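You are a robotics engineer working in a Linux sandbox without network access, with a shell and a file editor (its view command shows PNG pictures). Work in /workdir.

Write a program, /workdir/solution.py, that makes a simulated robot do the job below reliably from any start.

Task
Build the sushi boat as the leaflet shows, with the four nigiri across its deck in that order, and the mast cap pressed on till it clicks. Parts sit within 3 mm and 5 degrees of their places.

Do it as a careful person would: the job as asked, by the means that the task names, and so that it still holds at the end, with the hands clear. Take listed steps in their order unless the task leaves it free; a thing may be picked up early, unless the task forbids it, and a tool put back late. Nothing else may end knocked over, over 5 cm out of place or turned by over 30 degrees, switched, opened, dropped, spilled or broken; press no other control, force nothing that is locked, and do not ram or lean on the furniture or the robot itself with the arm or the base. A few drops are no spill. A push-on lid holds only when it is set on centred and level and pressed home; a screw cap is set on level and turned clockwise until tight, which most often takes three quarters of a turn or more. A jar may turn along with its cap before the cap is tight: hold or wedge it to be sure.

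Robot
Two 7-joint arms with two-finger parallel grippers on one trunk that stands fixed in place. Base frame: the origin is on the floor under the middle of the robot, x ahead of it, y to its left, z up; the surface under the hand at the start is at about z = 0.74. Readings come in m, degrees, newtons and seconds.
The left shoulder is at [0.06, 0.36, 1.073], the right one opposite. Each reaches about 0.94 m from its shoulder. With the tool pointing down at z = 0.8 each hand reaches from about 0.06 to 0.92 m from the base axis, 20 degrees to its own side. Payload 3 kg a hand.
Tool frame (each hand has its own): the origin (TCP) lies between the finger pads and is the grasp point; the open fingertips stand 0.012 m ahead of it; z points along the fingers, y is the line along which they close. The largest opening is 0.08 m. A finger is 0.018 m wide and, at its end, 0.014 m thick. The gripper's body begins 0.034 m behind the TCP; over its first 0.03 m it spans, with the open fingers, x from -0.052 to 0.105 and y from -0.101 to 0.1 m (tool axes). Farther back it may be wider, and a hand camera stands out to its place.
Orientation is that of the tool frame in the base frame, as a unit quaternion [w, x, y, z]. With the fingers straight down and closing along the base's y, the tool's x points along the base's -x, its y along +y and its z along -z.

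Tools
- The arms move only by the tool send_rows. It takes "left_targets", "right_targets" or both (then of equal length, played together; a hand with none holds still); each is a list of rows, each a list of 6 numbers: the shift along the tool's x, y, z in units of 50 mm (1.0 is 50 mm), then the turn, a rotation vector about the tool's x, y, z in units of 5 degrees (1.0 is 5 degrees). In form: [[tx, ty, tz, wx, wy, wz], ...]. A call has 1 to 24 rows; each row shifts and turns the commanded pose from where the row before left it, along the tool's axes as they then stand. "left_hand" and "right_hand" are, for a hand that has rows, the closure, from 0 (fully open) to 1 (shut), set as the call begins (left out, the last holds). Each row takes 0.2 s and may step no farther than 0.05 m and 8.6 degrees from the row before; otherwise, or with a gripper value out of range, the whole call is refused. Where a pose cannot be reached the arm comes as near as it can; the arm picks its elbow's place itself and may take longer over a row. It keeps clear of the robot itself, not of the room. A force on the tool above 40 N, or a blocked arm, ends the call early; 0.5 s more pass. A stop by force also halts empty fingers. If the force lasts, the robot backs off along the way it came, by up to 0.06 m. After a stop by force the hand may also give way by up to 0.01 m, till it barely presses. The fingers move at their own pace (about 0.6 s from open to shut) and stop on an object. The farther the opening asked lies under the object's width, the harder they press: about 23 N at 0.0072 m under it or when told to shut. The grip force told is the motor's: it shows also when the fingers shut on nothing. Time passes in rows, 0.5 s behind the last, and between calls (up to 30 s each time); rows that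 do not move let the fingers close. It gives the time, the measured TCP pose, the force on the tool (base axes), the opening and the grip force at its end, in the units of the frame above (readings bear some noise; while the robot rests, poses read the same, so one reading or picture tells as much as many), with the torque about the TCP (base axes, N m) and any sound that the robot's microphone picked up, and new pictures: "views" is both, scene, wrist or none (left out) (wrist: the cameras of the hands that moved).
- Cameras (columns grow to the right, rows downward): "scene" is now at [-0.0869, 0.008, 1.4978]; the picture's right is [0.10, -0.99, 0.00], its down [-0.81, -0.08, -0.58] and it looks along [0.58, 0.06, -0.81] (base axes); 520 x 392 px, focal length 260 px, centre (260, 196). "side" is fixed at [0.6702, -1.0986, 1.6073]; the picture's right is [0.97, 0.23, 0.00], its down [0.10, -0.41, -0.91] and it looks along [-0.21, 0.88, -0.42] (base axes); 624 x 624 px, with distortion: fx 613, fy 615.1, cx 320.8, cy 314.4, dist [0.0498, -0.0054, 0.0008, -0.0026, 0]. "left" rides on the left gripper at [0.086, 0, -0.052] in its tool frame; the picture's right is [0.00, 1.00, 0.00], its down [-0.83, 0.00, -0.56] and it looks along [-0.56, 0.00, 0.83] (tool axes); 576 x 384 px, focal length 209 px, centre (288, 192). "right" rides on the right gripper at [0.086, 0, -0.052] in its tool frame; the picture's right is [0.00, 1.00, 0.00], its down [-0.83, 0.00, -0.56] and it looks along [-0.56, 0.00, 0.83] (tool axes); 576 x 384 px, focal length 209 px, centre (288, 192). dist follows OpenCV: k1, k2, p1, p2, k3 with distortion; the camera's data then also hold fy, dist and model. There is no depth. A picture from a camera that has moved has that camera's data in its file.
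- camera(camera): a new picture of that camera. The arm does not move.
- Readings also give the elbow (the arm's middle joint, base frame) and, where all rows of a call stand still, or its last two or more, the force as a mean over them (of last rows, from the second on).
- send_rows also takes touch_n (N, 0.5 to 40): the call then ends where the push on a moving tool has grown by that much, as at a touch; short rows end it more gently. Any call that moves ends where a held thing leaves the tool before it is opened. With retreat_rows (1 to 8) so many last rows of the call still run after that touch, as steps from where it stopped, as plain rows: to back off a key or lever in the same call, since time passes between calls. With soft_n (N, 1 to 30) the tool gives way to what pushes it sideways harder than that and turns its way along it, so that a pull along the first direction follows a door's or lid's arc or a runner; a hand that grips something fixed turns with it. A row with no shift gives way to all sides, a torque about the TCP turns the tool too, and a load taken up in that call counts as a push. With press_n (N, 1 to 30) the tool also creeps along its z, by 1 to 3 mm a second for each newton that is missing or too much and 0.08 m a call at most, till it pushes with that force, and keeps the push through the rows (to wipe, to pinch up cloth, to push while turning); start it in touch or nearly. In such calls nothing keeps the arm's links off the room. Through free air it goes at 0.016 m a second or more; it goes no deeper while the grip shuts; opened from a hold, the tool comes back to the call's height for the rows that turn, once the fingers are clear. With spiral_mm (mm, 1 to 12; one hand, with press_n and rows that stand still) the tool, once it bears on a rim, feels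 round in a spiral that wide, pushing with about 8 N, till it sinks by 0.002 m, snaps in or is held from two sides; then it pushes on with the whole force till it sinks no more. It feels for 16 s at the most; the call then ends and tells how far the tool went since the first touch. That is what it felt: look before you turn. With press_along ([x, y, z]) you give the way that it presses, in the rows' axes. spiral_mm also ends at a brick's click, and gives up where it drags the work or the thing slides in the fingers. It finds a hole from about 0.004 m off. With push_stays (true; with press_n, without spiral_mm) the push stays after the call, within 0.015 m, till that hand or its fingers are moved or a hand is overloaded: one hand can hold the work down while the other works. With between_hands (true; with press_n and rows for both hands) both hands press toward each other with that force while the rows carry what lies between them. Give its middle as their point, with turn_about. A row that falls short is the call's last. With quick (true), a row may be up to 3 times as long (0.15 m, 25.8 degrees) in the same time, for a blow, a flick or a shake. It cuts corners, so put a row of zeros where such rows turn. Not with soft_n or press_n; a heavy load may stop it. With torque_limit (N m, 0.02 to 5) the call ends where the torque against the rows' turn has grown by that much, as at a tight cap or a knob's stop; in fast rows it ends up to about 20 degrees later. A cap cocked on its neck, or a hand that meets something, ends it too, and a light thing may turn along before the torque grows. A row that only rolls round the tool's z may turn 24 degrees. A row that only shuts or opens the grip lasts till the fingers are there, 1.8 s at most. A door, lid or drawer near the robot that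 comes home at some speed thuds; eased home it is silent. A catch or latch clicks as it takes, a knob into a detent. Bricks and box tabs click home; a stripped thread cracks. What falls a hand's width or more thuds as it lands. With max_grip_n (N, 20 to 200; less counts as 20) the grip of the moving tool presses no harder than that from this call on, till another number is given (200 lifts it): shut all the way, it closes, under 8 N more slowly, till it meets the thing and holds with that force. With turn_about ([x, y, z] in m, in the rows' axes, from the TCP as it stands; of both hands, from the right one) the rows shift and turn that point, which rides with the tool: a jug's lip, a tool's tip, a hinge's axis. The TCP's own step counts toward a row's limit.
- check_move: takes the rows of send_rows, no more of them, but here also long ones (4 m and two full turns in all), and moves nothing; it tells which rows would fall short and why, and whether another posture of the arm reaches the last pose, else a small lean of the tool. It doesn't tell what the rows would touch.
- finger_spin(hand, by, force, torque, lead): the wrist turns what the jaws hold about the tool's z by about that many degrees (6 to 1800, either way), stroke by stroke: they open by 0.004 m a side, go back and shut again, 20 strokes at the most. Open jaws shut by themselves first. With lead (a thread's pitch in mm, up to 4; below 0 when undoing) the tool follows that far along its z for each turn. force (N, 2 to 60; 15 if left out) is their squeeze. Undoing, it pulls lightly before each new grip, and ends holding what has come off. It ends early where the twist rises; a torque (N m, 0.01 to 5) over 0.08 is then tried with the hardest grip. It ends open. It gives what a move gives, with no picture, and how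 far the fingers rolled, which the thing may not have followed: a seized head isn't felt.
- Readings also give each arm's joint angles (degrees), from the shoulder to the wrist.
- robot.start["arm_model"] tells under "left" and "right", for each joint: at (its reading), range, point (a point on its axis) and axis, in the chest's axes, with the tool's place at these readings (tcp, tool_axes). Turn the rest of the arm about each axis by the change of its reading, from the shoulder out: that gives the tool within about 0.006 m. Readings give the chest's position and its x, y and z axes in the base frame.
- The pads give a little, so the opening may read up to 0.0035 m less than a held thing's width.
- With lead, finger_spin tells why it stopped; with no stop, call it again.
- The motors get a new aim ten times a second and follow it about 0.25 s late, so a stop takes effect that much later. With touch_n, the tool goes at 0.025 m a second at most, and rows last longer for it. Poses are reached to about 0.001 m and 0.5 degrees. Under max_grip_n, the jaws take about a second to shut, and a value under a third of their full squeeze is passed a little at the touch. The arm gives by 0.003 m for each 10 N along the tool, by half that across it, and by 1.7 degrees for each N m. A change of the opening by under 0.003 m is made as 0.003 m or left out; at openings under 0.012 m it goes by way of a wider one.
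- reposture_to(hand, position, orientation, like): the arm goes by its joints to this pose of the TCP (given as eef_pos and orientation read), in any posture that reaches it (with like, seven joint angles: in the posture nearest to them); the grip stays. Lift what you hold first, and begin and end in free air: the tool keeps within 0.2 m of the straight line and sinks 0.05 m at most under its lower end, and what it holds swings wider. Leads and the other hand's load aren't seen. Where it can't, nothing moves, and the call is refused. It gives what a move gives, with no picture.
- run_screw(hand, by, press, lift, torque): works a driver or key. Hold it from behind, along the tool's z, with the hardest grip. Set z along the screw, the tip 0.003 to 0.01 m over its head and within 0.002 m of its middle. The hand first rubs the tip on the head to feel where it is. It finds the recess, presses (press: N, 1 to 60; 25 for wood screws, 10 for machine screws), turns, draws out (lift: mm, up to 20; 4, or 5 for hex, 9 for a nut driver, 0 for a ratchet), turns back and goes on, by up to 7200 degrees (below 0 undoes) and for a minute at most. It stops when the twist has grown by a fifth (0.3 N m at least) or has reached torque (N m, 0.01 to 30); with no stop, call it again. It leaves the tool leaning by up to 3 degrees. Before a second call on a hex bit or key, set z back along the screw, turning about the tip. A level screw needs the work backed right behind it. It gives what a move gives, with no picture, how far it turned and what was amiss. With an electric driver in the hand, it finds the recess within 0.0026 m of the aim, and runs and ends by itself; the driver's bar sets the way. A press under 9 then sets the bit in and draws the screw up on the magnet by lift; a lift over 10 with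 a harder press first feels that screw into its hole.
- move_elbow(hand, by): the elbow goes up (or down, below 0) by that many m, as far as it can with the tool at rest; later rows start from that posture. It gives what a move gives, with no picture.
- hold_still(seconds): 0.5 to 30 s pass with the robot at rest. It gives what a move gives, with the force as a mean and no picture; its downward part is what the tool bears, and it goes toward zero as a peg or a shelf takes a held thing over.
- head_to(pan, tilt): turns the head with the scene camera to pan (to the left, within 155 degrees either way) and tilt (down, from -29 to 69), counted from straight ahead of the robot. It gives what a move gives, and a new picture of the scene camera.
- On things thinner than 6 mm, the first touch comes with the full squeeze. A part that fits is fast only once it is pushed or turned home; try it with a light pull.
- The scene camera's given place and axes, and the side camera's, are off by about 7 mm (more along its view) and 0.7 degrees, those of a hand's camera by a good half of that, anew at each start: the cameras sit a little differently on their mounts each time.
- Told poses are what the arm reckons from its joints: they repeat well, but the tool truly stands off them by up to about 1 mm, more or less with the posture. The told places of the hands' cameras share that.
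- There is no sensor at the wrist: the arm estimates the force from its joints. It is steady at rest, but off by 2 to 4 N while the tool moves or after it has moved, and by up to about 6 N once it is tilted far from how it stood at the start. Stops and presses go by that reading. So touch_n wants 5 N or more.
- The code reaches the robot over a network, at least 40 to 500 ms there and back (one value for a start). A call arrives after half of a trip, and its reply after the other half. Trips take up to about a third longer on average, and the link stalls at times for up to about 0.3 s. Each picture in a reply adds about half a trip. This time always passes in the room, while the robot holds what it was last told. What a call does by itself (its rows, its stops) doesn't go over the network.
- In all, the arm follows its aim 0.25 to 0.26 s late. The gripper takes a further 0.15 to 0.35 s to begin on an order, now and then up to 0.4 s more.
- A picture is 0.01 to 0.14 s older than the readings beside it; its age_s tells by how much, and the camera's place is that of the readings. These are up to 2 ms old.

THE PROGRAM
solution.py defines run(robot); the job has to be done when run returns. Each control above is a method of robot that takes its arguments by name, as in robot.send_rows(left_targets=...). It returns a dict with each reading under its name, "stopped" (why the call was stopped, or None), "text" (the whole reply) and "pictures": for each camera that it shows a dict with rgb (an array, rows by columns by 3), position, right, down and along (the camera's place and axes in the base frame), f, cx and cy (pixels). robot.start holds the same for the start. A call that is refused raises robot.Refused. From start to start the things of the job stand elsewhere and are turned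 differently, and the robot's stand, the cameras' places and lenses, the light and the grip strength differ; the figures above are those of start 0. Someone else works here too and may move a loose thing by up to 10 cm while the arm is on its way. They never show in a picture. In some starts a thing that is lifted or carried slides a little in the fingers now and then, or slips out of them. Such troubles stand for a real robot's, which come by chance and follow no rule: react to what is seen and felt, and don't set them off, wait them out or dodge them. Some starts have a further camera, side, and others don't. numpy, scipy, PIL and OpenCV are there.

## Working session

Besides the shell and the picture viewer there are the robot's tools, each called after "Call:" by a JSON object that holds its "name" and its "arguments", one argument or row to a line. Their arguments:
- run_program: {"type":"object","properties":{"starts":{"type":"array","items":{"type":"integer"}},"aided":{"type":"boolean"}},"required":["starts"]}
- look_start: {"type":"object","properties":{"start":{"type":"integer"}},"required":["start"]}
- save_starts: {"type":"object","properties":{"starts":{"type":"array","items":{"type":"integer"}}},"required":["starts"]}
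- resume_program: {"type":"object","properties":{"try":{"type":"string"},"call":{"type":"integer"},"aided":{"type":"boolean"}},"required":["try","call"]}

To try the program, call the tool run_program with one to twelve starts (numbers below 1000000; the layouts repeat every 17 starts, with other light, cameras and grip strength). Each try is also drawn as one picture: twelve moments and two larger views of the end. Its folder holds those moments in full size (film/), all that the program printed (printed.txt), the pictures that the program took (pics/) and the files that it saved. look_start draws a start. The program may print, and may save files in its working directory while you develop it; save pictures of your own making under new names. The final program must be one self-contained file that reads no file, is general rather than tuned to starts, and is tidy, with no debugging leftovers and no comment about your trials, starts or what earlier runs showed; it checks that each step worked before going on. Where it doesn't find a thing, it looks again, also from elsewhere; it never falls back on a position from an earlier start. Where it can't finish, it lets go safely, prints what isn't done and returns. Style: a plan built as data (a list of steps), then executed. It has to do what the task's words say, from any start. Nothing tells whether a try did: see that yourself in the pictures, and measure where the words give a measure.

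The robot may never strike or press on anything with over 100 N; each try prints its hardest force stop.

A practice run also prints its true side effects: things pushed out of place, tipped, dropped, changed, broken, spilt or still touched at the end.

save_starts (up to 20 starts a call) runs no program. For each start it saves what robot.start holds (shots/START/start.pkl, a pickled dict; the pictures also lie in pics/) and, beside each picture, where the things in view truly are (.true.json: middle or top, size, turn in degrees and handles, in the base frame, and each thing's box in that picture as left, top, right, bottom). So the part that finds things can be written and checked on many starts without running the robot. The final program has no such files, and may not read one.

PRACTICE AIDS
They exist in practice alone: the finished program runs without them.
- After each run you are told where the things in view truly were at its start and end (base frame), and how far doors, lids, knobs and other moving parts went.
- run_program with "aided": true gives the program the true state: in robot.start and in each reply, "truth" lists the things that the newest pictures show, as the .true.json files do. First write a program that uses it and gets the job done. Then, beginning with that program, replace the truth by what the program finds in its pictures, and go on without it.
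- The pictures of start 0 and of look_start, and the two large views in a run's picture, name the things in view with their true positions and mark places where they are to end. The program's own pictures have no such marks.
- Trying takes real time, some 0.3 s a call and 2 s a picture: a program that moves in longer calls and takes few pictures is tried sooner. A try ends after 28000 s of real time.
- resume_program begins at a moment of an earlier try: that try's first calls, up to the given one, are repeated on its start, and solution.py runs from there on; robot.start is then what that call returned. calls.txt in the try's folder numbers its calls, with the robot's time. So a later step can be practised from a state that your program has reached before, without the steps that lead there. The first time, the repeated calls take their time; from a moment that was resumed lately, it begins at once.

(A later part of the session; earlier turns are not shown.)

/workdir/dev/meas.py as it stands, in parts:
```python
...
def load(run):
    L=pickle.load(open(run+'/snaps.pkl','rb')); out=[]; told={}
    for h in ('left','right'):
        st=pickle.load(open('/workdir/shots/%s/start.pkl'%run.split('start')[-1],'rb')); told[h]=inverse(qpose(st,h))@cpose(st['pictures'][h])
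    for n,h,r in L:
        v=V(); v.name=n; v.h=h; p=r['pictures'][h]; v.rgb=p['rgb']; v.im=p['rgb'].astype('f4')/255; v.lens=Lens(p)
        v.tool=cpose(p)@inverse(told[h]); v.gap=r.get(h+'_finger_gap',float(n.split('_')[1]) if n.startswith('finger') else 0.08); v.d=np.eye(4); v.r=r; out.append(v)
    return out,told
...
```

```bash
cd /workdir && cat > dev/sv.py <<'E'
import sys,pickle,cv2,numpy as np
def sv(run,out,cols=3,scale=1.0):
    D=pickle.load(open(f'{run}/survey.pkl','rb'))
    ims=[]
    for i,(h,p,o) in enumerate(D['log']):
        im=np.ascontiguousarray(p['rgb'][::-1,::-1,::-1])
        if scale!=1: im=cv2.resize(im,None,fx=scale,fy=scale,interpolation=cv2.INTER_AREA)
        cv2.putText(im,f'{i} {h}',(5,20),0,0.7,(0,255,255),2); ims.append(im)
    while len(ims)%cols: ims.append(ims[0]*0)
    cv2.imwrite(out,np.vstack([np.hstack(ims[i:i+cols]) for i in range(0,len(ims),cols)]))
    return D
if __name__=='__main__':
    D=sv(sys.argv[1],'v/sv.png')
    for t in D['truth']: print(t)
E
python dev/sv.py runs/011_start4; cat runs/011_start4/printed.txt
```

```text
{'name': 'boat hull', 'centre': [0.636, 0.089, 0.782], 'size': [0.452, 0.152, 0.085], 'yaw': -93.0, 'tilt': 0, 'foot_top_z': [0.74, 0.825]}
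{'name': 'bamboo deck', 'centre': [0.434, 0.07, 0.754], 'size': [0.209, 0.095, 0.028], 'yaw': -83.0, 'tilt': 0, 'foot_top_z': [0.74, 0.768]}
{'name': 'boat cabin', 'centre': [0.557, 0.577, 0.763], 'size': [0.044, 0.044, 0.046], 'yaw': -139.0, 'tilt': 0, 'foot_top_z': [0.74, 0.786]}
{'name': 'cabin roof', 'centre': [0.601, 0.37, 0.756], 'size': [0.054, 0.054, 0.033], 'yaw': -103.0, 'tilt': 0, 'foot_top_z': [0.74, 0.773]}
{'name': 'boat railing', 'centre': [0.5, -0.167, 0.752], 'size': [0.174, 0.012, 0.025], 'yaw': 100.0, 'tilt': 0, 'foot_top_z': [0.74, 0.765]}
{'name': 'boat railing', 'centre': [0.44, -0.234, 0.752], 'size': [0.174, 0.012, 0.025], 'yaw': 96.0, 'tilt': 0, 'foot_top_z': [0.74, 0.765]}
{'name': 'boat mast', 'centre': [0.575, -0.285, 0.834], 'size': [0.018, 0.018, 0.181], 'yaw': -90.0, 'tilt': 0, 'foot_top_z': [0.744, 0.925]}
{'name': 'boat sail', 'centre': [0.66, -0.247, 0.809], 'size': [0.092, 0.014, 0.086], 'yaw': -90.0, 'tilt': 0, 'foot_top_z': [0.766, 0.852]}
{'name': 'tuna nigiri', 'centre': [0.677, 0.496, 0.753], 'size': [0.027, 0.06, 0.026], 'yaw': -172.0, 'tilt': 0, 'foot_top_z': [0.74, 0.766]}
{'name': 'omelette nigiri', 'centre': [0.706, 0.379, 0.753], 'size': [0.027, 0.06, 0.026], 'yaw': 63.0, 'tilt': 0, 'foot_top_z': [0.74, 0.766]}
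{'name': 'prawn nigiri', 'centre': [0.465, 0.206, 0.753], 'size': [0.027, 0.06, 0.026], 'yaw': -100.0, 'tilt': 90, 'foot_top_z': [0.74, 0.767]}
{'name': 'mackerel nigiri', 'centre': [0.458, 0.335, 0.765], 'size': [0.027, 0.06, 0.026], 'yaw': -6.0, 'tilt': 0, 'foot_top_z': [0.752, 0.778]}
{'name': 'mast cap', 'centre': [0.459, -0.407, 0.749], 'size': [0.019, 0.019, 0.027], 'yaw': -180.0, 'tilt': 85, 'foot_top_z': [0.739, 0.76]}
{'name': 'sushi slate', 'centre': [0.462, 0.351, 0.746], 'size': [0.23, 0.09, 0.012], 'yaw': -85.0, 'tilt': 0, 'foot_top_z': [0.74, 0.752]}
{'name': 'sushi boat leaflet', 'centre': [0.906, 0.128, 0.873], 'size': [0.42, 0.193, 0.265], 'yaw': -88.0, 'tilt': 0, 'foot_top_z': [0.74, 1.005]}
left [0.426 0.331 1.006] [0.0003 0.0085] [  5. -19.  -0. 146.   1.  66.   4.] 6.1
left [0.53  0.475 1.006] [0.0003 0.2514] [ -7.  -7.  -3. 138. -19.  48. -88.] 11.2
left [0.674 0.33  1.006] [1.000e-04 1.555e-01] [  -2.   10.    5.  121.   -3.   36. -175.] 16.1
left [0.614 0.019 1.006] [0.0005 0.2471] [  33.   16.   -0.  111.  -11.   42. -140.] 21.5
left [0.495 0.021 1.007] [0.0005 0.2769] [ 38.  11.  -2. 112.   9.  68.  31.] 28.4
left [0.53  0.196 1.006] [0.0005 0.0839] [ 16.  -5.   0. 136.  19.  47.  93.] 32.8
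right [ 0.426 -0.329  1.007] [2.000e-04 3.699e-01] [  5. -18.  -0. 146.   1.  66.   4.] 41.8
right [ 0.529 -0.474  1.007] [0.0005 0.138 ] [ -8.  -7.  -2. 138. -19.  48. -88.] 46.9
right [ 0.674 -0.331  1.007] [2.000e-04 2.521e-01] [  -2.    9.    5.  121.   -3.   36. -175.] 51.9
right [ 0.614 -0.021  1.007] [2.000e-04 2.769e-01] [  33.   16.   -0.  111.  -11.   42. -140.] 57.2
right [ 0.497 -0.019  1.007] [0.0006 0.2769] [ 36.  11.  -1. 112.   9.  69.  31.] 64.1
right [ 0.531 -0.196  1.007] [1.000e-04 2.632e-01] [ 16.  -5.   0. 136.  19.  47.  93.] 68.5
```

View /workdir/v/sv.png

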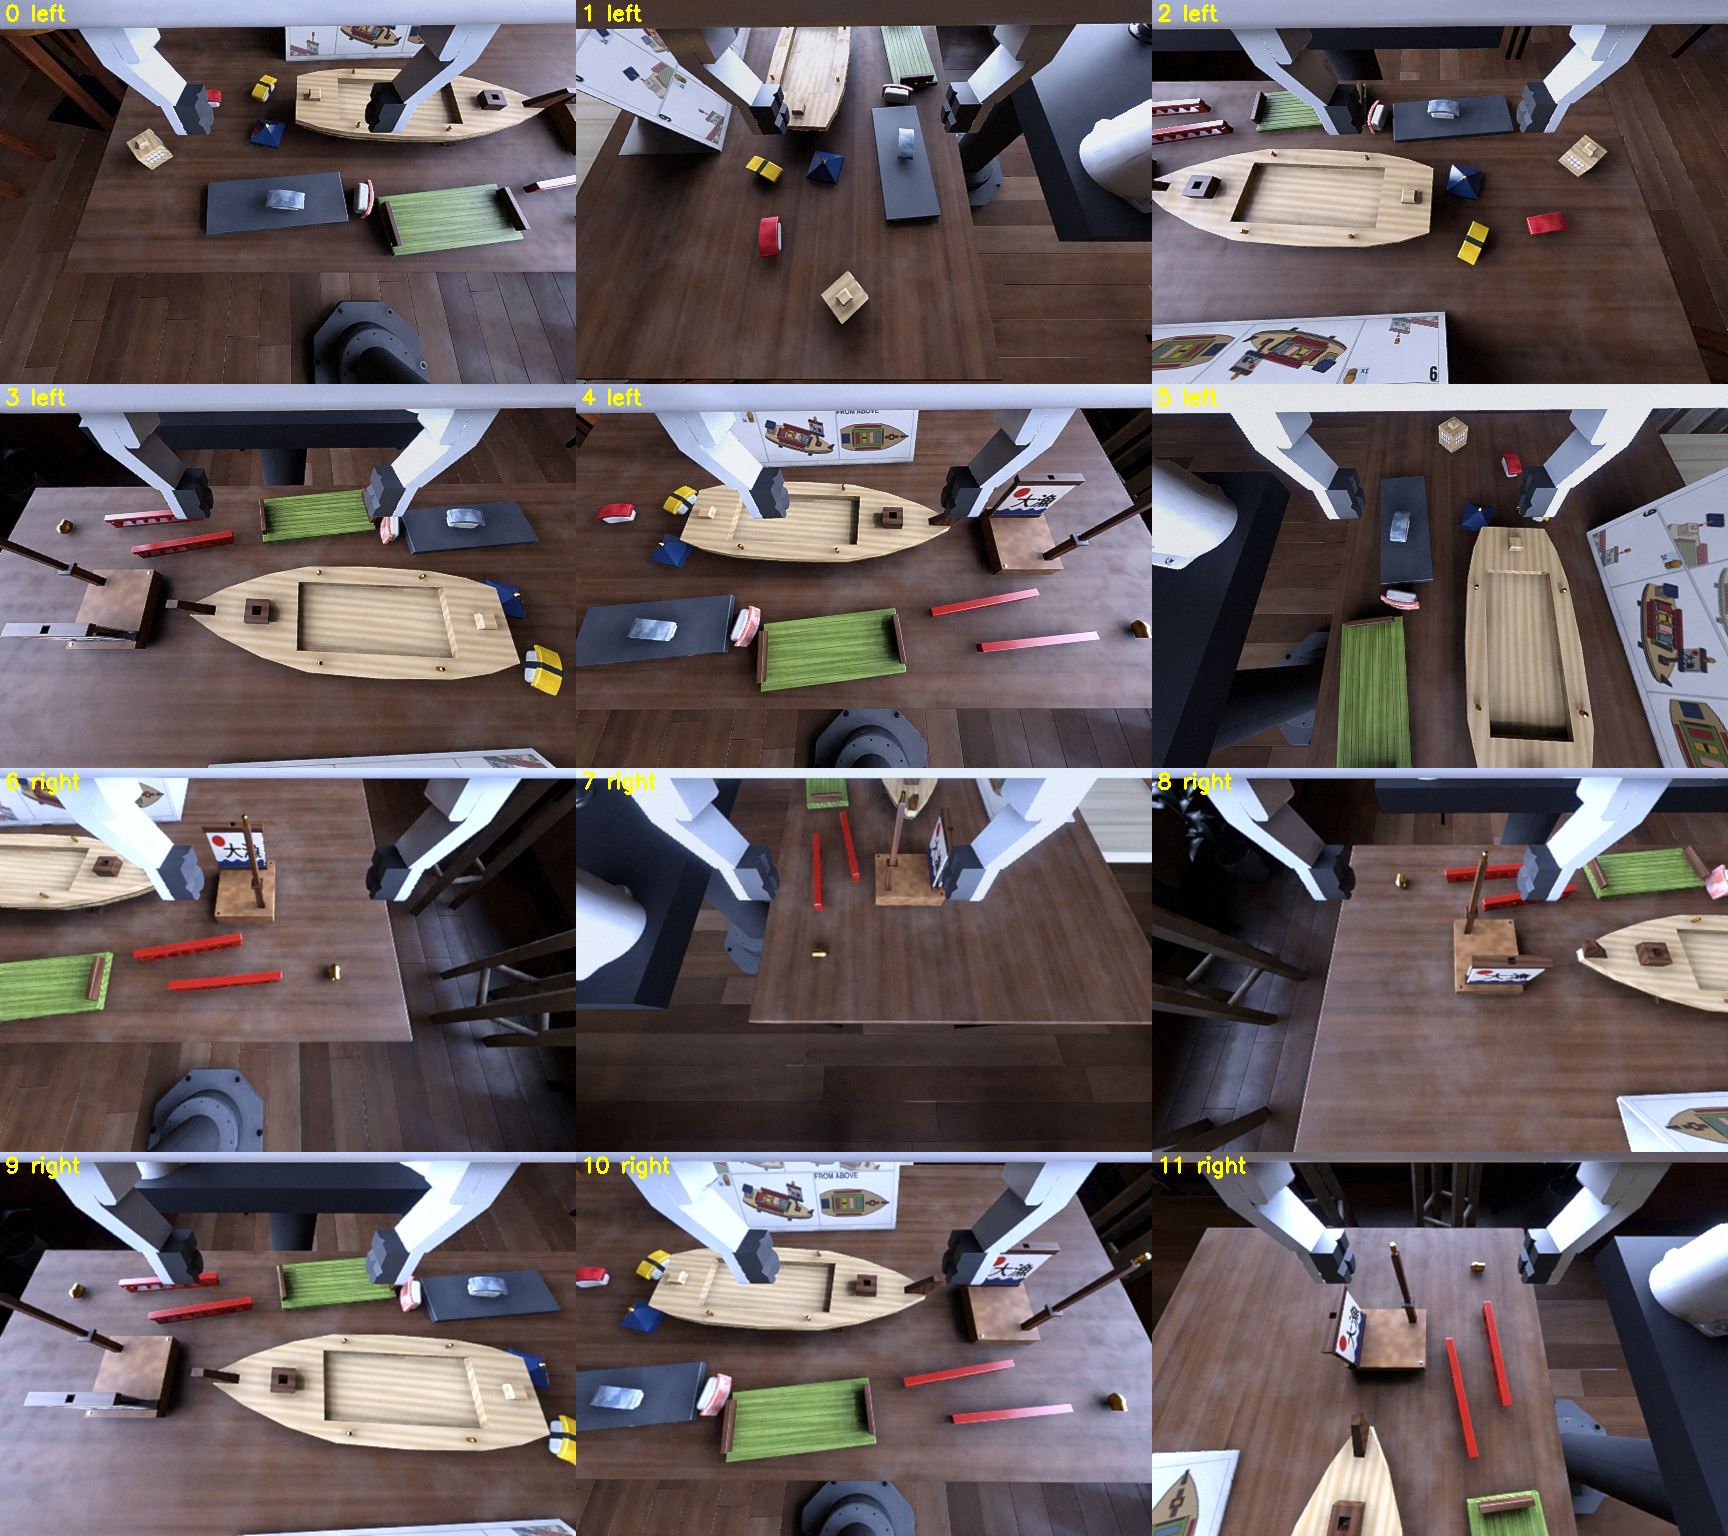

